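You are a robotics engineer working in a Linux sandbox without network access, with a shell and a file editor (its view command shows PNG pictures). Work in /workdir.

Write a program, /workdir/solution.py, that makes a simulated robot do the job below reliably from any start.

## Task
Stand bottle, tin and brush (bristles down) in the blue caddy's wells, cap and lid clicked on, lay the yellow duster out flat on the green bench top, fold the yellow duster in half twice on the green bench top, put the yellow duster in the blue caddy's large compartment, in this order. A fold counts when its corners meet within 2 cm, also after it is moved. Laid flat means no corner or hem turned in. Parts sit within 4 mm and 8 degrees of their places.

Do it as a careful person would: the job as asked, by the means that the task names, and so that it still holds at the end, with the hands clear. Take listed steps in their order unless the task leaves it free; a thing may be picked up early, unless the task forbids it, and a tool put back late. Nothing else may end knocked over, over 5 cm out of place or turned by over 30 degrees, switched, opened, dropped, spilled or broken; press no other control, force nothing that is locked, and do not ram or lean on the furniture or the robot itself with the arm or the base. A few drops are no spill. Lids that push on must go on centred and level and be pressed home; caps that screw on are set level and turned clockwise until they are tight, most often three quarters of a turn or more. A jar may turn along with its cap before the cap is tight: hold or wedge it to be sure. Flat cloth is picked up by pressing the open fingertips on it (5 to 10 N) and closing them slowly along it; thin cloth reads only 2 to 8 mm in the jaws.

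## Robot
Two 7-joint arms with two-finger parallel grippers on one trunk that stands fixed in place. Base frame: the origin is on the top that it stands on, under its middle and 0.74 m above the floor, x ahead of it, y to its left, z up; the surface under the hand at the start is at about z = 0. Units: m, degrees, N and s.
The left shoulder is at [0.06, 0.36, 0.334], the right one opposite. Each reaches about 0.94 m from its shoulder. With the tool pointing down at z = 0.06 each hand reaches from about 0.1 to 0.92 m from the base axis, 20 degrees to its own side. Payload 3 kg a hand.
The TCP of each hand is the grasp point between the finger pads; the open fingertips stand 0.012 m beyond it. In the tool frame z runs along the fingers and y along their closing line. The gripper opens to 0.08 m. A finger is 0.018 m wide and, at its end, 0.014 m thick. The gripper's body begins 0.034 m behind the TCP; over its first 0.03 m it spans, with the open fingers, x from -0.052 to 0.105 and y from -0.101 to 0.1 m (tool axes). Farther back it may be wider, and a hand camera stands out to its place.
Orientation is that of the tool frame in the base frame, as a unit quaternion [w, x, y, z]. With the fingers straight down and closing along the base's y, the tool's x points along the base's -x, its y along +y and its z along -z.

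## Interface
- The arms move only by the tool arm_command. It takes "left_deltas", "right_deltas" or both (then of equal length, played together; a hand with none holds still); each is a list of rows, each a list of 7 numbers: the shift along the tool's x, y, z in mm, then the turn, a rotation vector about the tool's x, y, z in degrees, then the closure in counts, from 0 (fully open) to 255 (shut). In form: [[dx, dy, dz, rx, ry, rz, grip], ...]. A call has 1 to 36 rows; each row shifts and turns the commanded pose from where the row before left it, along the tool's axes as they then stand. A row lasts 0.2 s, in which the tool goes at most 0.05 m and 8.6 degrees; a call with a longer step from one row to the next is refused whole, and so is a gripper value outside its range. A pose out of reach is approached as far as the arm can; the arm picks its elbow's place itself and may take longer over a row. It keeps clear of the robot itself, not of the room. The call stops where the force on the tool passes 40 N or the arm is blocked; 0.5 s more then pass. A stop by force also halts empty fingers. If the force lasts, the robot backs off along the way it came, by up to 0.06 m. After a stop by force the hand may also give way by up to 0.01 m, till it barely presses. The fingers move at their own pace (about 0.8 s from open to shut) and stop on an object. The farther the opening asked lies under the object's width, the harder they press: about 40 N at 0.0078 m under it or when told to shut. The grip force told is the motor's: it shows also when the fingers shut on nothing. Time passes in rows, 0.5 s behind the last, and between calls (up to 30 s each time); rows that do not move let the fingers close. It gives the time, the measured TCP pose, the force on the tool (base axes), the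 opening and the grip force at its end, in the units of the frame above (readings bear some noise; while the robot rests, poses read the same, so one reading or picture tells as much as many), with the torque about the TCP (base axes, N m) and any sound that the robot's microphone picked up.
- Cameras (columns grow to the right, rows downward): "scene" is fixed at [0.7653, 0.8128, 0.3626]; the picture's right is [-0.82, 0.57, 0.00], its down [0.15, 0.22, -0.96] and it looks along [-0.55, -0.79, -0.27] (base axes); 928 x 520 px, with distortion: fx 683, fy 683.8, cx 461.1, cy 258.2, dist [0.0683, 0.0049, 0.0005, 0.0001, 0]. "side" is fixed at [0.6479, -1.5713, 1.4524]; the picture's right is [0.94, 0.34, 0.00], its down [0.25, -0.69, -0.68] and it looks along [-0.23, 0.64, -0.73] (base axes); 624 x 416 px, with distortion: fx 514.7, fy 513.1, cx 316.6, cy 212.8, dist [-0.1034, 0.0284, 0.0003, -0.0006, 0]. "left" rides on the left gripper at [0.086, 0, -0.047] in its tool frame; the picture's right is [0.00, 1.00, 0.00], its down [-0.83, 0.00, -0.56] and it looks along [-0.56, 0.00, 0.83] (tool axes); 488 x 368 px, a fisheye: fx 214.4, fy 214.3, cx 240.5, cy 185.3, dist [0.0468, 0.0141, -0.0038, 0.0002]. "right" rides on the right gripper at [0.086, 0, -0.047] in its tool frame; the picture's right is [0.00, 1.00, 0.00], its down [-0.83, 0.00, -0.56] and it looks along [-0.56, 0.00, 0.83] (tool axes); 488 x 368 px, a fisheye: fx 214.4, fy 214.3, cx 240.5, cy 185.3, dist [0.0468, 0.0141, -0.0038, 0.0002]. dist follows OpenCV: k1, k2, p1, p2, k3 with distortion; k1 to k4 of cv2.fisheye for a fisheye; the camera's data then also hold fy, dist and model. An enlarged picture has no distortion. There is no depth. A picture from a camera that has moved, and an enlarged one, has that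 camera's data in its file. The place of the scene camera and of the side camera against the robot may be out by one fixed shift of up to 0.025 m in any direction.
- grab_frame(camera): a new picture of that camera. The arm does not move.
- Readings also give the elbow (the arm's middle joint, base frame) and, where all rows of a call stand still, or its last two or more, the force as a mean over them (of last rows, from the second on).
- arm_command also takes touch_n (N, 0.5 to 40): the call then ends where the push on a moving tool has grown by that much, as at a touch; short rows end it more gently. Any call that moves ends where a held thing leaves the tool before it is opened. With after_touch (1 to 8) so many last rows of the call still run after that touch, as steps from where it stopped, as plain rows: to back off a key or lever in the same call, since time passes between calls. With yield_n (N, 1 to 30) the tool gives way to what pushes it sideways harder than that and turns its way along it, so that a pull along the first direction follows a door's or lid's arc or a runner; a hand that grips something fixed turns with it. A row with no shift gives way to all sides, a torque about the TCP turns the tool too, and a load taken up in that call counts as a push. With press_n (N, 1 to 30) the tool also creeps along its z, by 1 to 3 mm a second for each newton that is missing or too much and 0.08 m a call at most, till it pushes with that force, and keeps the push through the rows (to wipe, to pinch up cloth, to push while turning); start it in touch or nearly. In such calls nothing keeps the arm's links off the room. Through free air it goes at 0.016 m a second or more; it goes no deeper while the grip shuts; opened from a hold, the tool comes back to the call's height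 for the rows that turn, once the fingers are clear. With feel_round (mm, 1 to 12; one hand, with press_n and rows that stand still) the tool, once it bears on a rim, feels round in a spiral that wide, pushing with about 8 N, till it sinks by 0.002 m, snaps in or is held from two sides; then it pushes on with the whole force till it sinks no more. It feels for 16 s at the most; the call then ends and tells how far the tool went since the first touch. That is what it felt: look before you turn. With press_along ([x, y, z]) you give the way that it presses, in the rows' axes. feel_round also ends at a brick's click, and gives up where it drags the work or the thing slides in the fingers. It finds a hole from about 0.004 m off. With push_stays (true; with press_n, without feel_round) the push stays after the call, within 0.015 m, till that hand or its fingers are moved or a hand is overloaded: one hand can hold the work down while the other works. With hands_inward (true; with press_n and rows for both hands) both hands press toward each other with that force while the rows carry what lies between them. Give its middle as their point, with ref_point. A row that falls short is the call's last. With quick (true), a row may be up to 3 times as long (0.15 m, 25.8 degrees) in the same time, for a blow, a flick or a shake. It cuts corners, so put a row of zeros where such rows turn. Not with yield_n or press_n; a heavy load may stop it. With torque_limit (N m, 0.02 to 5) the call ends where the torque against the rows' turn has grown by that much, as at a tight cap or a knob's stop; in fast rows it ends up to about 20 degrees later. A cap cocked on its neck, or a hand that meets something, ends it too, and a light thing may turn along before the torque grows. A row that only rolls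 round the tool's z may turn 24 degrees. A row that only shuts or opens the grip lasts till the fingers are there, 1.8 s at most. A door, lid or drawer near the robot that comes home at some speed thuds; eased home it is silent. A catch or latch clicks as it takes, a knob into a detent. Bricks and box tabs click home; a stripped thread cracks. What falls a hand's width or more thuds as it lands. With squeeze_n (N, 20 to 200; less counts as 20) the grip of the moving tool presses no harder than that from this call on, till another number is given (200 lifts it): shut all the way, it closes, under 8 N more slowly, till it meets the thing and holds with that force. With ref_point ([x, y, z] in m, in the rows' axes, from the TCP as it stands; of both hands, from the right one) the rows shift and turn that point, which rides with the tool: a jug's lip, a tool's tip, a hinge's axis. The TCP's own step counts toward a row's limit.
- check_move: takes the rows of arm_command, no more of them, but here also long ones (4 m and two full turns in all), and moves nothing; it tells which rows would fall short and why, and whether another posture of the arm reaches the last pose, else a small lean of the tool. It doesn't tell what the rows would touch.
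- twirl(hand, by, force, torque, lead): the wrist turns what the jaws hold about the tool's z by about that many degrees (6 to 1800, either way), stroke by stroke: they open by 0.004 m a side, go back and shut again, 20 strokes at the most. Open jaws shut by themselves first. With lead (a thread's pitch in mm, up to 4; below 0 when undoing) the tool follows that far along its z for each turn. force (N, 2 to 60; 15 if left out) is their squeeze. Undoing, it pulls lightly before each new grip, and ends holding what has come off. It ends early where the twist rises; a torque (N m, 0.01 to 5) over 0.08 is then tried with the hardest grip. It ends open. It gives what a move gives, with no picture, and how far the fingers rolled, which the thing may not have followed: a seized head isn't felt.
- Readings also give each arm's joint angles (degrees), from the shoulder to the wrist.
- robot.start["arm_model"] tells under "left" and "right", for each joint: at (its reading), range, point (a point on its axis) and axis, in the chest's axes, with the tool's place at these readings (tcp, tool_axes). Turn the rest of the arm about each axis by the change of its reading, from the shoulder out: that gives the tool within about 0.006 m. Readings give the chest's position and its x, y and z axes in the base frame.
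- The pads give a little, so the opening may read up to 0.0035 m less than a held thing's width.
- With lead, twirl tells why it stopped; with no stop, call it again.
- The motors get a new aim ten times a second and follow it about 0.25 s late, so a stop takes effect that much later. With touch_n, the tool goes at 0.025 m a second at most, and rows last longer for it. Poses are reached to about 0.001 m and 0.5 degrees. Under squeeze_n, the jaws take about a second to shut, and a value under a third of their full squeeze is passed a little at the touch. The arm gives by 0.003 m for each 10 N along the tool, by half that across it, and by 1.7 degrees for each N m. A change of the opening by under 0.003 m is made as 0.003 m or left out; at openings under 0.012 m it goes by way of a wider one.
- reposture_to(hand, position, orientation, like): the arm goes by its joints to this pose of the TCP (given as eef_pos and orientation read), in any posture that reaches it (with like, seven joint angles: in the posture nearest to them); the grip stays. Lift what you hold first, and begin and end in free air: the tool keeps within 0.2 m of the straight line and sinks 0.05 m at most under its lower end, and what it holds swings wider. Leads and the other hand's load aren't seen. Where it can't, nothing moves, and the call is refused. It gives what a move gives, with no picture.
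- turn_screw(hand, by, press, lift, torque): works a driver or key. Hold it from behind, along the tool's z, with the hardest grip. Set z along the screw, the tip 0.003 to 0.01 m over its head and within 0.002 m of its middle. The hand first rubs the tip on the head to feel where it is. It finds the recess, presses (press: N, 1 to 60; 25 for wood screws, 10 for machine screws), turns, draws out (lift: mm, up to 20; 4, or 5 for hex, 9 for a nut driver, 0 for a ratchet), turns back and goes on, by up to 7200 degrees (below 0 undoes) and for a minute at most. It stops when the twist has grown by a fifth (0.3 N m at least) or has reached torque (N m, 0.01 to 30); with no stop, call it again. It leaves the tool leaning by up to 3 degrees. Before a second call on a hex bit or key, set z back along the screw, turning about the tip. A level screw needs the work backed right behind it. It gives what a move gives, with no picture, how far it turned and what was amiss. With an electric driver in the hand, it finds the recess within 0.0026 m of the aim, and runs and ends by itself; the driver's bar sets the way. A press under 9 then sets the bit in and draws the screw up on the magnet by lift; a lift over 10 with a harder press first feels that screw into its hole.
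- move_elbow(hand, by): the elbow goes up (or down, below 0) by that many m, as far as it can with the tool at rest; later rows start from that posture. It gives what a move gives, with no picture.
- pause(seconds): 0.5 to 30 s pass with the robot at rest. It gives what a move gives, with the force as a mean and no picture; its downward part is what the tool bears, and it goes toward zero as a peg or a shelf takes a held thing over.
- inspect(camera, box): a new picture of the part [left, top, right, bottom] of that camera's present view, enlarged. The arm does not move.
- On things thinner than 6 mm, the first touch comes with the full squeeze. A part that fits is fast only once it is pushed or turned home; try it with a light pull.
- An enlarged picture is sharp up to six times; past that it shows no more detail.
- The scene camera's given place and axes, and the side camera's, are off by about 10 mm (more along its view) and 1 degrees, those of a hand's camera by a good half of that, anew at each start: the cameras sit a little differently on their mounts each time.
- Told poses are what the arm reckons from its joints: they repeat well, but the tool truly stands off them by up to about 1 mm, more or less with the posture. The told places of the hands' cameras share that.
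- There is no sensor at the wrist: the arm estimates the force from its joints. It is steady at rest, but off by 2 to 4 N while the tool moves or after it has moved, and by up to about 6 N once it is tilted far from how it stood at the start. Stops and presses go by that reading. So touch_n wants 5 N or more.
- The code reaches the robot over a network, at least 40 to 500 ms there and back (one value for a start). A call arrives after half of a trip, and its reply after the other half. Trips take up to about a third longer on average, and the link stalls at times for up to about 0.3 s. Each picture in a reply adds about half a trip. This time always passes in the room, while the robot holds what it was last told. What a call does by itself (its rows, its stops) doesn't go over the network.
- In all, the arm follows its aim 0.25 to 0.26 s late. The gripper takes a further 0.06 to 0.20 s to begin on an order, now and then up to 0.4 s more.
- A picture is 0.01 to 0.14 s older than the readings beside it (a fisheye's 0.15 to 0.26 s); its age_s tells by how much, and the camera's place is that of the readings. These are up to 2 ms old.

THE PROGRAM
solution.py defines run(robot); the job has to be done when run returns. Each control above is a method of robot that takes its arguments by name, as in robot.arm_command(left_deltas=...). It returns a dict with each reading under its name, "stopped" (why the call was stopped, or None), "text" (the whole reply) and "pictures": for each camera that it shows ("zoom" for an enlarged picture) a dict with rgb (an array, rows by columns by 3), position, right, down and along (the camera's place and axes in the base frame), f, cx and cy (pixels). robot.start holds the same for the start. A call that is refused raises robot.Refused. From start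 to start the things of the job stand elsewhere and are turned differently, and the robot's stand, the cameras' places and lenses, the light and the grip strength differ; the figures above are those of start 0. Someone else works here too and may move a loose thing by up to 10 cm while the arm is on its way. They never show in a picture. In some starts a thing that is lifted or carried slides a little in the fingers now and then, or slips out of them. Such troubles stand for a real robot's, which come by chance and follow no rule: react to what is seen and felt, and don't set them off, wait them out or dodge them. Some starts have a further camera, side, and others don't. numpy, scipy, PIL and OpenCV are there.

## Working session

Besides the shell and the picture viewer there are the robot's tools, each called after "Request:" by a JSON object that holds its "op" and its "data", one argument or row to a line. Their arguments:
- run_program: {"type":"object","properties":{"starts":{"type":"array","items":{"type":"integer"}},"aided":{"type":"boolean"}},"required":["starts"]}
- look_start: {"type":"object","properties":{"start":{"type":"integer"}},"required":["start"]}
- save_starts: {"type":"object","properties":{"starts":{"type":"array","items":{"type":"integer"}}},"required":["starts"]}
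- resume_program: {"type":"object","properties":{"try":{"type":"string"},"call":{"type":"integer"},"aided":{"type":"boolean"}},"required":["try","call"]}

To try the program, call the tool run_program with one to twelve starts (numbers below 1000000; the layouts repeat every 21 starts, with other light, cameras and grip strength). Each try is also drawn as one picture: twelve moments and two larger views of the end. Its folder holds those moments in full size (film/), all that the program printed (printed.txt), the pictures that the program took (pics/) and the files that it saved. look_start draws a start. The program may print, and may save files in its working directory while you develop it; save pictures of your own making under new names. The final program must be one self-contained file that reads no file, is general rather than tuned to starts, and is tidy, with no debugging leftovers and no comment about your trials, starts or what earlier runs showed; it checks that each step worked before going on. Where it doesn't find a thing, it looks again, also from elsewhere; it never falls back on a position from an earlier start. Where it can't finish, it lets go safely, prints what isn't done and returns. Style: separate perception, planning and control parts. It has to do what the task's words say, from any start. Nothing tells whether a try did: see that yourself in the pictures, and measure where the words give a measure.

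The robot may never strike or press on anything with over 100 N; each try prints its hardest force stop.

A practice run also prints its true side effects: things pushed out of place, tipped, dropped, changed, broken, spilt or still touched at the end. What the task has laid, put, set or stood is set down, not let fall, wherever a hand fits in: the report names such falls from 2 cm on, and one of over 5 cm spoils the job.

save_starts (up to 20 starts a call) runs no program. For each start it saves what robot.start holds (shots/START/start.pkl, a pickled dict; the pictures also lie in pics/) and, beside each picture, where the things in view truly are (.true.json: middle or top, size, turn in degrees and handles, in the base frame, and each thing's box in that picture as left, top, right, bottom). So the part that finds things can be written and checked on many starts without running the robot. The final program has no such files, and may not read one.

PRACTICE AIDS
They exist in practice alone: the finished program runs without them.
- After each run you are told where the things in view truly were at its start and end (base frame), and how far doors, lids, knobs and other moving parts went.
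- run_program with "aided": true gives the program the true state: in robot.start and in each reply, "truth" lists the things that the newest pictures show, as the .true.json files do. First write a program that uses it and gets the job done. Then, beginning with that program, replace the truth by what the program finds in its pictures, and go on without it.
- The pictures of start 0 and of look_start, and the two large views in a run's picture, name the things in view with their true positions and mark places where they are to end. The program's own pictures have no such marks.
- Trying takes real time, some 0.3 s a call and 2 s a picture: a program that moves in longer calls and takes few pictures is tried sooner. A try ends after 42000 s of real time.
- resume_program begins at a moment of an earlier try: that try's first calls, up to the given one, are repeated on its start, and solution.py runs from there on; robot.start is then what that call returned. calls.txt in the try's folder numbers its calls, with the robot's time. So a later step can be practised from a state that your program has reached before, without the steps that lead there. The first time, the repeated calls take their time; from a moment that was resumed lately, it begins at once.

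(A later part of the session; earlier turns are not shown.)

```bash
cd /workdir && cat src/a_common.py src/d_control.py src/g_run.py
```

```text
"""Packs the panel-care kit into its caddy, then lays out, folds and stows the duster.

Everything is reckoned in the bench frame: the base frame turned so that u runs along the
bench and v across it.  Lengths are in metres, angles in degrees.
"""
from collections import namedtuple
from itertools import chain, combinations, islice, product

import cv2
import numpy as np
from scipy.spatial import cKDTree
from scipy.spatial.transform import Rotation


# ======================================================================================
# Geometry and the shapes of things
# ======================================================================================

def turn(axes, *angles):
    """Rotation matrix of successive turns about the moving axes."""
    return Rotation.from_euler(axes, angles if len(angles) > 1 else angles[0], degrees=True).as_matrix()


def heading(angle):
    return np.array([np.cos(np.radians(angle)), np.sin(np.radians(angle))])


def bearing(vector):
    return float(np.degrees(np.arctan2(vector[1], vector[0])))


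def wrap(angle, about=0.0, period=360.0):
    """The equivalent of an angle that is nearest to another."""
    return about + (angle - about + period / 2) % period - period / 2


def length(vector):
    return np.linalg.norm(vector, axis=-1)


def unit(vector):
    return vector / np.maximum(length(vector)[..., None], 1e-12)


def angle_between(a, b):
    return float(np.degrees(np.arccos(np.clip(a @ b, -1, 1))))


def left_of(vector):
    """A level vector turned a quarter anticlockwise."""
    return vector @ [[0, 1], [-1, 0]]


def ring(radius, z, count=96):
    return np.column_stack([radius * heading(np.arange(count) * 360 / count).T, np.full(count, z)])


def corners(half_u, half_v, z):
    return np.array([[half_u, half_v, z], [-half_u, half_v, z], [-half_u, -half_v, z], [half_u, -half_v, z]])


def lathe(*profile):
    """Points of a round body, from (radius, height) pairs."""
    return np.vstack([ring(radius, z) for radius, z in profile])


UP = np.array([0.0, 0.0, 1.0])
TO_BENCH = turn('Z', 45)
BENCH = (-0.29, 0.89, -0.34, 0.44)          # u and v limits of the bench top
HANDS = ('left', 'right')
FINGERS_DOWN = np.diag([-1.0, 1.0, -1.0])


def on_bench(point, margin=0.0):
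    return BENCH[0] + margin < point[0] < BENCH[1] - margin and BENCH[2] + margin < point[1] < BENCH[3] - margin


class Pose(namedtuple('Pose', 'u v z yaw pitch roll gap', defaults=(0.0, 0.0, 0.08))):
    """A hand's pose.  At yaw 0 its camera is on the -u side and its jaws close along v;
    a positive pitch points the fingers toward the camera's side."""

    @property
    def point(self):
        return np.array(self[:3])

    @property
    def axes(self):
        return turn('Z', self.yaw) @ FINGERS_DOWN @ turn('XY', self.roll, self.pitch)

    def but(self, **changes):
        return self._replace(**changes)

    def shifted(self, du=0.0, dv=0.0, dz=0.0):
        return self.but(u=self.u + du, v=self.v + dv, z=self.z + dz)


class Place(namedtuple('Place', 'u v z yaw tilt roll', defaults=(0.0, 0.0, 0.0))):
    """Where a thing's own frame is: its foot's middle, and how it is turned."""

    @property
    def point(self):
        return np.array(self[:3])

    @property
    def axes(self):
        return turn('ZYX', self.yaw, self.tilt, self.roll)

    def carry(self, points):
        return self.point + np.asarray(points) @ self.axes.T

    @property
    def up(self):
        return self.axes[:, 2]

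    @property
    def upright(self):
        return self.tilt == 0 and self.roll == 0


CADDY_HALF, CADDY_FLOOR, CADDY_RIM = (0.110, 0.145), 0.004, 0.023
COMPARTMENT = (0.0, 0.040)                  # middle of the large compartment, in the caddy
COMPARTMENT_HALF = (0.106, 0.101)
BOARD_TOP = 0.008
DUSTER_SIDE = 0.296

# colour: the colour that a part is known by;  patch: points of the surface of that colour
# hull: points of the whole part;  width: across the jaws;  grip: height of the grasp point
# well: its place in the caddy;  seat: height of its foot there;  mouth: height where it enters
# host: the part that it clicks on to
Part = namedtuple('Part', 'colour patch hull width height grip well seat mouth host', defaults=(None,))

CAP_HULL = lathe((0.0125, 0.0), (0.0125, 0.0225))
LID_HULL = lathe((0.025, 0.0), (0.025, 0.0125))
BRUSH_BACK = np.vstack([corners(0.0335, 0.0095, 0.017), corners(0.035, 0.009, 0.019), corners(0.033, 0.011, 0.019),
                        corners(0.035, 0.009, 0.031), corners(0.033, 0.011, 0.031), corners(0.032, 0.008, 0.034)])
PARTS = {
    'bottle': Part('teal', lathe((0.0169, 0.0295), (0.0169, 0.0552)),
                   lathe((0.017, 0.0), (0.017, 0.063), (0.0095, 0.079), (0.005, 0.086)),
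                   0.034, 0.086, 0.052, (0.074, -0.103), CADDY_FLOOR, 0.026),
    'tin': Part('cream', ring(0.0205, 0.0338), lathe((0.024, 0.0), (0.024, 0.034)),
                0.048, 0.034, 0.036, (0.012, -0.103), CADDY_FLOOR, 0.018),
    'brush': Part('wood', BRUSH_BACK, np.vstack([BRUSH_BACK, corners(0.032, 0.009, 0.0)]),
                  0.022, 0.034, 0.034, (-0.062, -0.103), CADDY_FLOOR, 0.020),
    'cap': Part('teal', CAP_HULL, CAP_HULL, 0.026, 0.023, 0.0165, (0.074, -0.103), 0.0725, 0.090, 'bottle'),
    'lid': Part('red', LID_HULL, LID_HULL, 0.050, 0.013, 0.0160, (0.012, -0.103), 0.030, 0.038, 'tin'),
}


# The caddy's floor, its walls and partition, and the rims of its wells.
CADDY_PIECES = [corners(*CADDY_HALF, CADDY_FLOOR),
                *(corners(0.002, CADDY_HALF[1], CADDY_RIM) + (u, 0, 0) for u in (-0.108, 0.108)),
                *(corners(CADDY_HALF[0], 0.002, CADDY_RIM) + (0, v, 0) for v in (-0.143, -0.063, 0.143)),
                *(rim + (*PARTS[name].well, 0) for name, rim in (
                    ('bottle', ring(0.024, 0.026)), ('tin', ring(0.030, 0.018)), ('brush', corners(0.041, 0.017, 0.020))))]


def seat_of(name, caddy):
    """The place where a part is to end."""
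    return Place(*caddy.carry([*PARTS[name].well, PARTS[name].seat]), caddy.yaw)


def middle_of_part(name, place):
    return place.carry([0, 0, PARTS[name].height / 2])


def in_caddy(point, caddy, margin=0.0):
    return (np.abs((point - caddy.point) @ caddy.axes)[:2] < np.add(CADDY_HALF, margin)).all()


def is_plain(name, place, caddy):
    """Whether a part is in or on its well, or else so far from the caddy that it can't be leaning on it."""
    return (not in_caddy(place.point, caddy, 0.045)
            or place.upright and length((place.point - seat_of(name, caddy).point)[:2]) < 0.012)


# ======================================================================================
# Control
# ======================================================================================

ROW_TIME = 0.2
Pace = namedtuple('Pace', 'speed spin quick')        # m/s, degrees/s, whether rows are quick ones
FAST, BRISK = Pace(0.40, 90, True), Pace(0.23, 41, False)
STEADY, GENTLE, SLOW = Pace(0.14, 41, False), Pace(0.10, 30, False), Pace(0.025, 10, False)


class Arms:
    """Moves the hands through lists of poses and keeps the newest readings."""

    def __init__(self, robot):
        self.robot = robot
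        self.state = robot.start
        self.model = robot.start['arm_model']
        self.chest = np.array(robot.start['chest position'])
        self.aim = {hand: Pose(0, 0, 0, 45, gap=self.gap(hand)) for hand in HANDS}
        self.sounds = ''

    def gap(self, hand):
        return self.state[hand + '_finger_gap']

    def force(self, hand):
        return TO_BENCH @ self.state[hand + '_contact_force']

    def shoulder(self, hand):
        return TO_BENCH @ (self.chest + self.model[hand]['point'][0])

    def stands_easy(self, hand):
        """Whether the elbow is up and the upper arm untwisted, which keeps the arms apart."""
        return self.state[hand + '_elbow'][2] > 0.58 and abs(self.state[hand + '_joint angles'][2]) < 22

    def pose(self, hand):
        w, x, y, z = self.state[hand + '_orientation']
        axes = TO_BENCH @ Rotation.from_quat([x, y, z, w]).as_matrix() @ FINGERS_DOWN
        yaw, roll, pitch = Rotation.from_matrix(axes).as_euler('ZXY', degrees=True)
        aim = self.aim[hand]
        return Pose(*TO_BENCH @ self.state[hand + '_eef_pos'], wrap(yaw, aim.yaw), pitch, -roll, aim.gap)

    def steps(self, paths, pace):
        """For each hand, its pose now and after each row on the way through its path.  The hands keep abreast."""
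        paths = {hand: np.array([self.pose(hand), *(path if isinstance(path, list) else [path])])
                 for hand, path in paths.items()}
        spans = np.array([np.diff(path, axis=0) for path in paths.values()])
        times = np.maximum(length(spans[..., :3]) / pace.speed, np.abs(spans[..., 3:6]).sum(axis=-1) / pace.spin)
        counts = np.maximum(np.ceil(times.max(axis=0) / ROW_TIME - 1e-6), 1).astype(int)
        return {hand: [Pose(*path[0])] + [Pose(*values[:6], end[6]) for start, end, count in zip(path, path[1:], counts)
                                          for values in np.linspace(start, end, count + 1)[1:]]
                for hand, path in paths.items()}

    @staticmethod
    def rows(steps, first=0):
        """One call's worth of rows, from a step on."""
        def row(a, b):
            spin = Rotation.from_matrix(a.axes.T @ b.axes).as_rotvec(degrees=True)
            return np.round([*1000 * (b.point - a.point) @ a.axes, *spin, 255 * np.clip(1 - b.gap / 0.08, 0, 1)], 4).tolist()

        return {hand + '_deltas': list(map(row, poses[first:], poses[first + 1:first + 37])) for hand, poses in steps.items()}

    def note(self, reply):
        self.state = reply
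        self.sounds += str(reply.get('heard', ''))

    def move(self, paths, pace=BRISK, rest=0, **options):
        """Leads hands through poses and lets them rest for so many rows; False if they are stopped."""
        steps = {hand: poses + poses[-1:] * rest for hand, poses in self.steps(paths, pace).items()}
        self.aim.update({hand: poses[-1] for hand, poses in steps.items()})
        hand, poses = next(iter(steps.items()))
        for first in range(0, len(poses) - 1, 36):
            self.note(self.robot.arm_command(**self.rows(steps, first), **options, **({'quick': True} if pace.quick else {})))
            if 'left the tool' in str(self.state['stopped']) and not options and self.bear(steps):
                done = min(np.argmin([length(pose.point - self.pose(hand).point) for pose in poses[1:]]) + 2, len(poses))
                return done == len(poses) or self.move({hand: steps[hand][done:] for hand in steps}, pace)
            if self.state['stopped'] or any('out of reach' in key for key in self.state):
                return False
        return True

    def can_move(self, paths):
        return 'fall short' not in self.robot.check_move(**self.rows(self.steps(paths, Pace(0.5, 100, True))))['text']

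    def bear(self, hands):
        """Whether the jaws of all these hands are held apart by something."""
        return all(self.gap(hand) > self.aim[hand].gap + 0.0009 and self.state[hand + '_grasp_force'] > 1.5 for hand in hands)

    def press(self, hand, force, rows, **options):
        """Presses straight down, however the hand leans."""
        pose = self.pose(hand)
        return self.move({hand: pose}, rest=rows - 1, press_n=force, press_along=(-UP @ pose.axes).tolist(), **options)

    def pinch(self, hands, force, sweep=(0.0, 0.0), holds=(0.0,)):
        """Presses the open fingertips on cloth and closes them along it; with `sweep`, one finger stays
        where it is while the other closes that way.  The jaws end at the first of the openings `holds` that
        bears on the cloth, since a harder grip squeezes inner layers out.  False if a hand got nothing."""
        paths, sweep, loose = {}, np.array(sweep), hands
        for hand in hands:
            pose = self.pose(hand)
            gaps = np.linspace(pose.gap, 0.015, int(max(self.aim[hand].gap for hand in hands) / 0.009) + 1)
            paths[hand] = [pose] * 3 + [pose.but(gap=gap).shifted(*(pose.gap - gap) / 2 * sweep).shifted(0.0003 * (i % 2))
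                                        for i, gap in enumerate(gaps)][1:]
        self.move(paths, press_n=force)
        if max(self.gap(hand) for hand in hands) > 0.02:
            return False
        for before, gap in zip((0.015, *holds), holds):
            self.move({hand: self.pose(hand).but(gap=gap).shifted(*(before - gap) / 3 * sweep, 0.001) for hand in loose})
            loose = [hand for hand in hands if not self.bear([hand])]
            if not loose:
                return all(self.gap(hand) < 0.016 for hand in hands)
        return False

    def swing(self, hand, pose, joints):
        """Goes to a pose by the joints, into the posture nearest to the given one."""
        x, y, z, w = Rotation.from_matrix(TO_BENCH.T @ pose.axes).as_quat()
        try:
            self.note(self.robot.reposture_to(hand=hand, position=(pose.point @ TO_BENCH).tolist(),
                                              orientation=[w, x, y, z], like=[float(q) for q in joints]))
        except self.robot.Refused:
            return False
        self.aim[hand] = pose.but(gap=self.aim[hand].gap)
        return not self.state['stopped']

    def swing_out(self, hand, pose, elbow=30):
        """Goes to a pose with the elbow swung outward, away from the post between the arms."""
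        side = 1 if hand == 'right' else -1
        toward = bearing(pose.point - self.shoulder(hand))
        wrist = side * (toward - pose.yaw) + 0.4 * elbow
        return self.swing(hand, pose, [side * (toward - 45) - elbow, 20, elbow, 130, -0.7 * elbow, 40, wrist])


class Eye:
    """The right hand's camera."""

    def __init__(self, robot, arms):
        self.robot, self.arms = robot, arms
        self.mount, self.cast = np.zeros(6), np.zeros(2)
        self.lens = Picture(robot.start['pictures']['right'], self.mount)
        pose = arms.pose('right')
        self.offset, self.attitude = (self.lens.origin - pose.point) @ pose.axes, pose.axes.T @ self.lens.axes

    def over(self, u, v, z, yaw, pitch=20.0):
        """The hand's pose that puts the camera at a point."""
        return Pose(*(np.array([u, v, z]) - Pose(0, 0, 0, yaw, pitch).axes @ self.offset), yaw, pitch)

    def look(self):
        return Picture(self.robot.grab_frame(camera='right')['pictures']['right'], self.mount, self.cast)

    def zoom(self, point, radius):
        """An enlarged picture of a ball about a point."""
        pose = self.arms.pose('right')
        self.lens.told_origin, self.lens.told_axes = pose.point + pose.axes @ self.offset, pose.axes @ self.attitude
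        self.lens.remount(self.mount)
        size = np.array(self.lens.rgb.shape[1::-1])
        half = np.clip(np.arctan(radius / length(point - self.lens.origin)) * self.lens.focal[0], 30, 150)
        middle = np.clip(self.lens.project(np.array(point)), half, size - half)
        box = [int(x) for x in (*(middle - half), *(middle + half))]
        return Picture(self.robot.inspect(camera='right', box=box)['pictures']['zoom'], self.mount, self.cast)




def run(robot):
    station = Station(robot)
    undone = [f'put the {name} in its place' for name in PARTS] + ['lay out, fold and stow the duster']
    try:
        station.get_ready()
        packer = Packer(station)
        for name in PARTS:
            packer.pack(name)
            del undone[0]
        Folder(station).put_away()
    except (Stuck, robot.Refused) as reason:
        station.clear_hands()
        print(f'Stopped, since {reason}. Not done: {"; ".join(undone)}.')
```

```bash
cd /workdir && cat src/e_job.py
```

```text
# ======================================================================================
# The job
# ======================================================================================

class Stuck(Exception):
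    """A step that can't be finished."""


class Station:
    """The robot at its bench: finds things and keeps track of them."""
    PARKED = Pose(-0.125, 0.75, 0.293, 0, 5), (45, -40, -70, 135, -45, 70, -45)
    LOOKOUTS = ((0.40, 0.20, 0.42, 100), (0.12, 0.20, 0.36, 150), (0.62, 0.10, 0.42, 60), (0.50, -0.10, 0.42, 20))

    def __init__(self, robot):
        self.arms = Arms(robot)
        self.eye = Eye(robot, self.arms)
        self.scene = Scene({hand: self.arms.shoulder(hand) for hand in HANDS})

    @property
    def here(self):
        return self.arms.pose('right')

    def go(self, path, pace=BRISK, **options):
        return self.arms.move({'right': path}, pace, **options)

    def rise(self, z=0.16):
        return self.here.z > z - 0.01 or self.go(self.here.but(z=z), FAST)

    def travel(self, pose):
        """Takes the empty right hand to a pose in free air."""
        self.rise()
        path = [pose.but(z=max(pose.z, 0.16)), pose]
        return self.go(path, FAST, rest=1) or (self.arms.swing_out('right', path[0]) and self.go(pose, rest=1))

    def stage(self, point, anew=False):
        """Puts the hand short of a point, in an easy posture and with the point in the camera's view."""
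        yaw = self.scene.easy_yaw(point)
        u, v = point[:2] - (0.12 if point[0] < 0.15 else 0.0) * heading(yaw)
        self.rise()
        if anew or length(self.here.point[:2] - (u, v)) > 0.2:
            self.arms.swing_out('right', Pose(u, max(v, 0.2) if u < 0.15 else v, 0.17, yaw, -15), 35)

    def lookouts(self):
        for lookout in self.LOOKOUTS:
            if self.travel(self.eye.over(*lookout)):
                yield self.eye.look()

    def get_ready(self):
        """Clears the left arm away, finds the caddy and calibrates the hand's camera on it."""
        self.arms.swing('left', *self.PARKED)
        for overview in self.lookouts():
            self.eye.cast = overview.cast = bench_tint(overview)
            caddy = find_caddy(overview)
            if caddy is None:
                continue
            well, pictures = seat_of('tin', caddy).point + 0.016 * UP, [overview]
            for turn_by in (-90, 0, 90):
                self.travel(Pose(well[0], well[1], 0.16, self.scene.easy_yaw(well) + turn_by, -8))
                pictures += [self.eye.look(), self.eye.zoom(well, 0.11)]
            self.eye.mount, self.scene.caddy, misfit = calibrate(pictures, caddy)
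            if misfit < 0.0005:
                self.note_heap(overview)
                return
        raise Stuck('the caddy was not found')

    def note_heap(self, picture):
        outline = duster_outline(picture, 0.01)
        if outline is not None:
            middle = middle_of(outline)
            self.scene.duster = np.vstack([np.insert(middle + share * (outline - middle), 2, z, axis=1)
                                           for share, z in ((1.0, 0.03), (0.7, 0.07))])

    def update_caddy(self, picture):
        """Follows the caddy in a picture; False if it is no longer about where it was."""
        caddy = track_caddy(picture, self.scene.caddy)
        if caddy is None:
            rough = find_caddy(picture)
            caddy = track_caddy(picture, rough) if rough and abs(wrap(rough.yaw - self.scene.caddy.yaw)) < 45 else None
        if caddy is not None:
            for name, place in self.scene.parts.items():
                if in_caddy(place.point, self.scene.caddy):
                    point = caddy.carry((place.point - self.scene.caddy.point) @ self.scene.caddy.axes)
                    self.scene.parts[name] = Place(*point, place.yaw + caddy.yaw - self.scene.caddy.yaw, *place[4:])
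            self.scene.caddy = caddy
        return caddy is not None

    def see(self, names, point, radius=0.07):
        """Notes the places of those of the named parts that show about a point, and returns them."""
        seen = see_parts(self.eye.zoom(point, radius), names, self.scene.caddy)
        self.scene.parts.update(seen)
        return seen

    def watch(self, name, point):
        """Looks at a part till it keeps still; False if it doesn't show plainly."""
        for _ in range(4):
            before = self.scene.parts[name]
            if not self.see([name], point):
                return False
            if length(self.scene.parts[name].point - before.point) < 0.003:
                break
        return True

    def survey(self, names, picture):
        """Notes the places of the named parts, taking a close look at each patch of their colours in a picture."""
        seen = {}
        for colour in dict.fromkeys(PARTS[name].colour for name in names):
            for _, spot in patches(picture, colour):
                wanted = [name for name in names if name not in seen]
                if any(PARTS[name].colour == colour for name in wanted):
                    seen.update(self.see(wanted, spot))
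        return seen

    def study(self, name, picture):
        """Looks from four sides at each patch of a part's colour that the other parts don't account for."""
        known = [item for item in self.scene.parts.items() if item[0] != name]
        for _, spot in islice(patches(picture, PARTS[name].colour, known), 3):
            toward = (picture.origin - spot)[:2]
            middle = np.maximum(spot[:2] + toward * 0.06 / max(length(toward), 0.2), (0.15, 0.05))
            yaw = self.scene.easy_yaw(np.append(middle, 0))
            views = [self.eye.zoom(spot, 0.08) for angle in (0, 90, 180, 270)
                     if self.travel(self.eye.over(*middle + 0.08 * heading(angle), 0.25, yaw))]
            place = agreed_place(views, name, self.scene.caddy) or fit_askew(views, name, spot, known)
            if place:
                self.scene.parts[name] = place
                return True
        return False

    def sight_end(self, name):
        """Looks at the upper end of a cap or a lid that leans or lies, to tell whether it is the open one."""
        place = self.scene.parts[name]
        middle = middle_of_part(name, place)
        u, v, _ = middle + 0.12 * np.copysign(1, place.up[2]) * place.up
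        if self.travel(self.eye.over(u, v, 0.22, self.scene.easy_yaw(middle))):
            self.scene.parts[name] = right_way_round(self.eye.zoom(middle, 0.04), name, place)

    def search(self, name, others):
        """Looks for a part, first from where the hand is and then all over the bench."""
        for picture in chain([self.eye.look()], self.lookouts()):
            self.update_caddy(picture)
            if name in self.survey([name, *others], picture) or self.study(name, picture):
                return
        raise Stuck(f'the {name} was not found')

    def clear_hands(self):
        """Sets down whatever the hands hold and lifts them clear."""
        for hand in HANDS:
            if self.arms.aim[hand].gap < 0.01 and self.arms.bear([hand]):
                self.arms.move({hand: self.arms.pose(hand).but(z=0.012)}, SLOW, touch_n=8)
            pose = self.arms.pose(hand).but(gap=min(0.08, self.arms.gap(hand) + PLAY))
            if pose.z < 0.15:
                self.arms.move({hand: [pose, pose.but(z=0.16)]})


class Packer:
    """Stands the parts in the caddy and clicks the cap and the lid on."""

    def __init__(self, station):
        self.station, self.arms, self.eye, self.scene = station, station.arms, station.eye, station.scene
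        self.go = station.go
        self.loose = list(PARTS)

    def pack(self, name):
        misses = 0
        for _ in range(12):
            if name not in self.scene.parts:
                self.station.search(name, self.loose)
            grasp = self.approach(name, misses)
            misses = 0 if grasp and self.pick(name, grasp) else misses + 1
            if misses:
                continue
            if not self.scene.parts[name].upright:
                self.put_by(name, grasp)
            elif self.seat(name, grasp) and self.is_seated(name):
                return self.loose.remove(name)
        raise Stuck(f'the {name} could not be put in its place')

    def hover(self, name, grasp):
        top = self.scene.parts[name].carry(PARTS[name].hull)[:, 2].max()
        return grasp.but(z=top + 0.045)

    def approach(self, name, misses):
        """Brings the hand over a part and sights it from there.  Returns the grasp, or None.
        A part that is askew is tried another way after each miss."""
        for attempt in range(3):
            self.station.stage(self.scene.parts[name].point, anew=attempt == 1)
            self.station.survey([other for other in self.loose if other != name or self.scene.parts[name].upright],
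                                self.eye.look())
            if PARTS[name].host and abs(self.scene.parts[name].up[2]) < 0.9:
                self.station.sight_end(name)
            first = 0 if self.scene.parts[name].upright else 3 * (misses % 3)
            grasp = next((grasp for grasp in islice(grasps(name, self.scene), first, first + 8 * (attempt + 1))
                          if self.arms.can_move({'right': [grasp.but(z=0.15), self.hover(name, grasp), grasp]})), None)
            if grasp is None:
                continue
            hover = self.hover(name, grasp)
            self.go([hover.but(z=max(hover.z + 0.02, 0.12)), hover], rest=1)
            if not self.scene.parts[name].upright:
                return grasp
            if self.station.watch(name, grasp.point - 0.01 * UP):
                place = self.scene.parts[name]
                aim = grasp_of(name, place, grasp.yaw, grasp.pitch)
                if place.upright and length(aim.point - grasp.point) < 0.02 and abs(aim.yaw - grasp.yaw) < 25:
                    return aim
                continue
            self.station.rise()
            if not self.station.study(name, self.eye.look()):
                break
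        del self.scene.parts[name]
        self.station.rise()
        return None

    def holds(self, grasp):
        return -0.005 < self.arms.gap('right') - (grasp.gap - PLAY) < 0.003

    def pick(self, name, grasp):
        """Lowers the jaws round a part, by feel where it leans on something, and lifts it a little."""
        above = grasp.shifted(*-0.025 * grasp.but(pitch=0).axes[:, 2])
        if self.scene.parts[name].upright:
            arrived = self.go([above.but(z=self.station.here.z), grasp], STEADY)
        else:
            self.go([above.but(z=self.station.here.z), above], STEADY)
            if not self.go(grasp, SLOW, touch_n=8):
                self.go(self.station.here.shifted(dz=0.002))
            arrived = self.station.here.z < grasp.z + 0.012
        shut = self.station.here.but(gap=0.0)
        return arrived and self.go([shut, shut.shifted(dz=0.012)], STEADY) and self.holds(grasp) or self.give_up(name)

    def give_up(self, name):
        """Leaves a part to be looked for and taken afresh."""
        self.station.clear_hands()
        self.scene.parts.pop(name, None)
        return False

    def carry(self, name, grasp, target, height):
        """Carries the held part until its foot is at a height over a target.  Returns the pose that sets it there."""
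        hold = hold_of(grasp, self.scene.parts[name])
        options = settings(name, self.scene, grasp, target)[:3]
        for lift in (0.0, 0.04, 0.1):
            for setting in options:
                above = setting.shifted(dz=height - target.z)
                route = carry_route(name, self.scene, hold, grasp.gap - PLAY, self.station.here, above)
                route = [pose.shifted(dz=lift) for pose in route[:-1]] + route[-1:]
                if self.arms.can_move({'right': route + [setting]}):
                    return setting if self.go(route, STEADY, rest=1) and self.holds(grasp) else None
        return None

    def seat(self, name, grasp):
        """Carries the held part to its seat, feels it in and lets go."""
        part, before = PARTS[name], seat_of(name, self.scene.caddy)
        setting = self.carry(name, grasp, before, part.mouth + 0.024)
        if setting is None:
            return self.put_by(name, grasp)
        self.station.update_caddy(self.eye.look())
        seat = seat_of(name, self.scene.caddy)
        aim = setting.shifted(*seat.point - before.point).but(yaw=setting.yaw + seat.yaw - before.yaw)
        above = aim.but(z=self.station.here.z)
        self.arms.sounds = ''
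        self.go([above, aim.shifted(dz=part.mouth - part.seat + 0.012)], STEADY)
        touched = not self.go(aim.shifted(dz=-0.006), SLOW, touch_n=8)
        if not self.holds(grasp):
            return self.give_up(name)
        if touched and not self.clicked() and self.station.here.z > aim.z + (0.003 if part.host else 0.008):
            self.arms.press('right', 20 if part.host else 9, 5, feel_round=4)
        if touched and part.host and not self.clicked():
            self.arms.press('right', 20, 6)
        if not self.clicked() and (self.station.here.z > aim.z + (0.005 if part.host else 0.012) or part.host and not touched):
            self.go(above, rest=1)
            return self.put_by(name, grasp)
        self.scene.parts[name] = seat
        opened = self.station.here.but(gap=grasp.gap - 0.004)
        self.go([opened, opened.but(z=0.16)], rest=1)
        return not part.host or self.press_home(name, seat, aim)

    def clicked(self):
        return 'snap' in self.arms.sounds

    def press_home(self, name, seat, setting):
        """Presses with the shut fingertips on a cap or a lid that has not clicked yet.  Returns whether it has."""
        thumb = thumb_on(name, seat, setting)
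        if not self.clicked():
            self.go([thumb.but(z=0.16), thumb.shifted(dz=0.006)], STEADY)
            self.arms.press('right', 30, 9)
            if not self.clicked():
                self.go(self.station.here.shifted(dz=-0.016), SLOW, rest=2)
            self.go(thumb.but(z=0.16), rest=1)
        return self.clicked()

    def put_by(self, name, grasp):
        """Sets the held part on the bare bench, to be taken afresh."""
        for target in resting_places(name, self.scene, grasp, self.station.here.point):
            setting = self.holds(grasp) and self.carry(name, grasp, target, 0.012)
            if setting:
                self.go(setting.shifted(dz=-0.003), SLOW, touch_n=6)
                self.go(self.station.here.but(gap=grasp.gap - 0.004))
                break
        return self.give_up(name)

    def is_seated(self, name):
        """Looks whether a part stands where it belongs.  A click tells more than the picture does."""
        self.station.update_caddy(self.eye.look())
        seat = seat_of(name, self.scene.caddy)
        del self.scene.parts[name]
        if not (self.station.see([name], seat.point + 0.03 * UP) or self.station.survey([name], self.eye.look())):
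            self.station.search(name, ())
        place = self.scene.parts[name]
        return abs(place.up[2]) > 0.99 and length(
            middle_of_part(name, place) - middle_of_part(name, seat)) < (0.02 if PARTS[name].host else 0.004)
```

```bash
cd /workdir; cat dev/cs.sh dev/clothhook.py dev/x30.py dev/x31.py dev/hook.py
```

```text
#!/bin/bash
# cloth summary of runs
cd /workdir; for r in "$@"; do for d in runs/${r}*; do echo == $d; grep -E "^   C |REL|QUAD|STOP|REFUSED|STUCK|Traceback|Error|^>> (spread|slide|fold|stow)|^<< (fold|stow|take|lift).*False|reach" $d/log.txt | sed -e 's/\(>> [a-z_]*\).*/\1/; s/QUAD.*sides/QUAD/' | cut -c1-150; tail -3 $d/calls.txt | head -1 | cut -c1-60; done; done
def scene_zoom(r,p,half):
    c=r.start['pictures']['scene']; d=np.array(p)@TO_BENCH-c['position']; x=c['cx']+c['f']*(d@c['right'])/(d@c['along']); y=c['cy']+c['f']*(d@c['down'])/(d@c['along'])
    k=half/length(d)*c['f']; H,W=c['rgb'].shape[:2]
    try: r.inspect(camera='scene',box=[int(max(0,x-k)),int(max(0,y-k*.7)),int(min(W,x+k)),int(min(H,y+k*.7))])
    except r.Refused: pass
def pairs(r):
    t=r.truth.get(TN['duster'])
    if not t: return
    C=np.array(t['own_corners'])@TO_BENCH.T; d=lambda i,j,n:round(1000*length((C[i]-C[j])[:n]))
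    log('   PAIRS',' '.join('%d%d:%d/%d'%(i,j,d(i,j,2),d(i,j,3)) for i in range(4) for j in range(i+1,4)),'open',t.get('lies_open'))
def cloth_hooks(r,side=True,corner=True):
    G=globals(); look=Folder.look
    def look2(s,*a,**k):
        q=look(s,*a,**k)
        if side: scene_zoom(r,[*middle_of(s.outline),.01],length(s.outline-middle_of(s.outline)).max()*1.1)
        if r.truth: rel(r)
        if q: log('   QUAD',q.corners.round(3).tolist(),'sides',(1000*q.sides).round(),'dent',round(1000*q.dent),'skew',round(1000*skew(q)))
        if corner and is_folded(q,2):
            c=q.corners[0]+(.015,.015); s.station.go(s.eye.over(*c,.20,s.arms.aim['right'].yaw),rest=2); p=s.eye.zoom(np.append(c,.01),.06)
            pickle.dump((p.__dict__,q.corners,truec(r) if r.truth else None,a[0] if a else 0),open('corner%d.pkl'%r.n,'wb'))
        return q
    Folder.look=look2
    lp=G['laying_paths']; mv=Arms.move; ups=[]; downs=[]
    def lp2(*a):
        o=lp(*a); ups.append(o[0]); downs.append(o[1]); return o
    G['laying_paths']=lp2
    def mv2(s,paths,*a,**k):
        o=mv(s,paths,*a,**k)
        if side and ups and paths is ups[-1]:
            p=np.mean([x[-1].point for x in paths.values()],axis=0); scene_zoom(r,p*[1,1,.55],p[2]*.9+.03)
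        if side and ups and paths is downs[-1]:
            p=np.mean([x[-1].point for x in paths.values()],axis=0); scene_zoom(r,(p+np.mean([x[0].point for x in paths.values()],axis=0))*[.5,.5,0]+[0,0,.02],.16)
        return o
    Arms.move=mv2
    trace(Folder,'spread','slide','fold_once','fold_again','stow','take','lift_end',enter=True); trace(G,'strip_end','cloth_lies_at','duster_is_gone','in_compartment')
def station_for(robot):
    "a station for a fresh or a resumed run"
    r=Spy(robot); f='/workdir/my/station%d.pkl'%r.k
    if 'arm_model' in robot.start and robot.start['t']<0.01:
        st=Station(r); st.get_ready(); pickle.dump((st.eye.mount,st.eye.cast,tuple(st.scene.caddy),{k:v for k,v in robot.start.items() if k!='truth'}),open(f,'wb'))
    else:
        mount,cast,caddy,r.start=pickle.load(open(f,'rb')); st=Station(r); st.eye.mount,st.eye.cast,st.scene.caddy=mount,cast,Place(*caddy)
        st.arms.state=robot.start if 'left_eef_pos' in robot.start else r.pause(seconds=.5)
        for h,y in(('left',-45),('right',135)): st.arms.aim[h]=Pose(0,0,0,y,gap=0 if st.arms.state[h+'_grasp_force']>5 else st.arms.gap(h))
    return r,st
def truec(r): return np.array(r.truth[TN['duster']]['own_corners'])@TO_BENCH.T
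def rel(r,tag=''):
    C=truec(r); d=C-C.mean(axis=0); D=length(C[:,None]-C[None])
    if D.max()<.1: log('   REL',tag,(1000*d).T.round().astype(int).tolist(),'at',C.mean(axis=0).round(3),'max3',round(1000*D.max()),'max2',round(1000*length(C[:,None,:2]-C[None,:,:2]).max()))
    else: log('   C',tag,(1000*C).round().astype(int).tolist(),'open',r.truth[TN['duster']].get('lies_open'),'top',r.truth[TN['duster']].get('top_z'))
def run(robot):
    try:
        r,st=station_for(robot); cloth_hooks(r,False)
        f=Folder(st); f.arms.swing_out('left',f.ASIDE,10)
        for _ in range(3):
            if f.fold_once(f.lay_out()):
                f.fold_again() and f.stow(); break
    except Stuck as e: log("STUCK",e); print(e)
    except Exception: log(traceback.format_exc()); print('crash')
_run=run
def run(robot):
    "whole job, traced; the cloth is done even where a part is stuck"
    r=Spy(robot); G=globals()
    trace(G,'see_parts','track_caddy','calibrate'); trace(Packer,'pack','approach','pick','seat','carry','put_by','is_seated','press_home',enter=True)
    cloth_hooks(r,False,False)
    gr=Station.get_ready
    def gr2(st):
        gr(st); pickle.dump((st.eye.mount,st.eye.cast,tuple(st.scene.caddy),{k:v for k,v in robot.start.items() if k!='truth'}),open('/workdir/my/station%d.pkl'%r.k,'wb'))
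    Station.get_ready=gr2
    if RIGID_ONLY: Folder.put_away=lambda s:None
    try: _run(r)
    except Exception: log(traceback.format_exc()); print('crash')
# ---- development hook
import os, time, pickle, builtins, traceback
np.set_printoptions(precision=4,suppress=True,linewidth=220)
_log=None; _t0=time.time()
def log(*a):
    global _log
    if _log is None: _log=open('log.txt','w')
    _log.write(' '.join(str(x) for x in a)+'\n'); _log.flush()
TN={'bottle':'spray bottle','cap':'teal cap','tin':'polish tin','lid':'red lid','brush':'grille brush','caddy':'blue caddy','duster':'yellow duster'}
class Spy:
    def __init__(s,r):
        s.r=r; s.Refused=r.Refused; s.start=r.start; s.n=0; s.truth={}; s.told={}; s.k=int(os.getcwd().split('start')[-1]); s.keep(r.start)
    def keep(s,o):
        for t in o.get('truth',[]): s.truth[t['name']]=t
        for n,tn in TN.items():
            t=s.truth.get(tn)
            if not t: continue
            if n=='duster': d='%s open %s %s'%(np.round(np.array(t['own_corners'])@TO_BENCH.T,3).tolist(),t.get('lies_open'),t.get('top_z'))
            else: d='%s yaw %s tilt %s'%(np.round(TO_BENCH@t['centre'],4),t['yaw'],t['tilt'])
            if s.told.get(n)!=d: log('      T',n,d); s.told[n]=d
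    def at(s,n): return TO_BENCH@s.truth[TN[n]]['centre']
    def __getattr__(s,name):
        f=getattr(s.r,name)
        def call(**kw):
            try: o=f(**kw)
            except s.Refused as e: log('  REFUSED',name,str(e)[:200]); raise
            s.n+=1
            if name in('grab_frame','inspect'): log('  #%d %s'%(s.n,name))
            elif name=='check_move': log('  #%d check'%s.n,o['text'][:130].replace('\n',' ') if 'fall short' in o['text'] else 'ok')
            else:
                for h in('left','right'):
                    if h+'_deltas' in kw or kw.get('hand')==h:
                        w,x,y,z=o[h+'_orientation']; e=Rotation.from_matrix(TO_BENCH@Rotation.from_quat([x,y,z,w]).as_matrix()@FINGERS_DOWN).as_euler('ZXY',degrees=True)[[0,2,1]]*[1,1,-1]
                        log('  #%d t%.1f w%d %s%s'%(s.n,o['t'],time.time()-_t0,'swing ' if 'hand' in kw else '',h[0]),np.round(TO_BENCH@o[h+'_eef_pos'],4),np.round(e,1),'F',np.round(TO_BENCH@o[h+'_contact_force'],0),'gap',o[h+'_finger_gap'],'gf',round(o[h+'_grasp_force']),'q',np.round(o[h+'_joint angles']).astype(int))
                if o.get('stopped'): log('     STOP',o['stopped'][:100])
                for k in o:
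                    if not k.startswith(('left_','right_','chest')) and k not in('t','text','stopped','truth','pictures') and 'allow a turn' not in k and 'stop' not in k: log('     *',k[:50],':',str(o[k])[:110])
            s.keep(o)
            return o
        return call
def fmt(x):
    if isinstance(x,(float,np.floating)): return '%.4f'%x
    if isinstance(x,np.ndarray): return str(np.round(x,4)).replace('\n','') if x.size<=16 else '<%s>'%(x.shape,)
    if isinstance(x,(tuple,list)): return '('+', '.join(fmt(y) for y in x[:9])+')'
    if isinstance(x,dict): return '{'+', '.join('%s:%s'%(k,fmt(v)) for k,v in x.items())+'}'
    if isinstance(x,(str,int,bool,np.bool_)) or x is None: return str(x)
    return '.'
def trace(owner,*names,enter=False):
    for n in names:
        f=owner[n] if isinstance(owner,dict) else getattr(owner,n)
        def g(*a,_f=f,_n=n,**k):
            if enter: log('>>',_n,fmt(a)[:200])
            r=_f(*a,**k); log('<<' if enter else '   =',_n,'' if enter else [x for x in a if isinstance(x,str)],fmt(r)[:420]); return r
        if isinstance(owner,dict): owner[n]=g
        else: setattr(owner,n,g)
```

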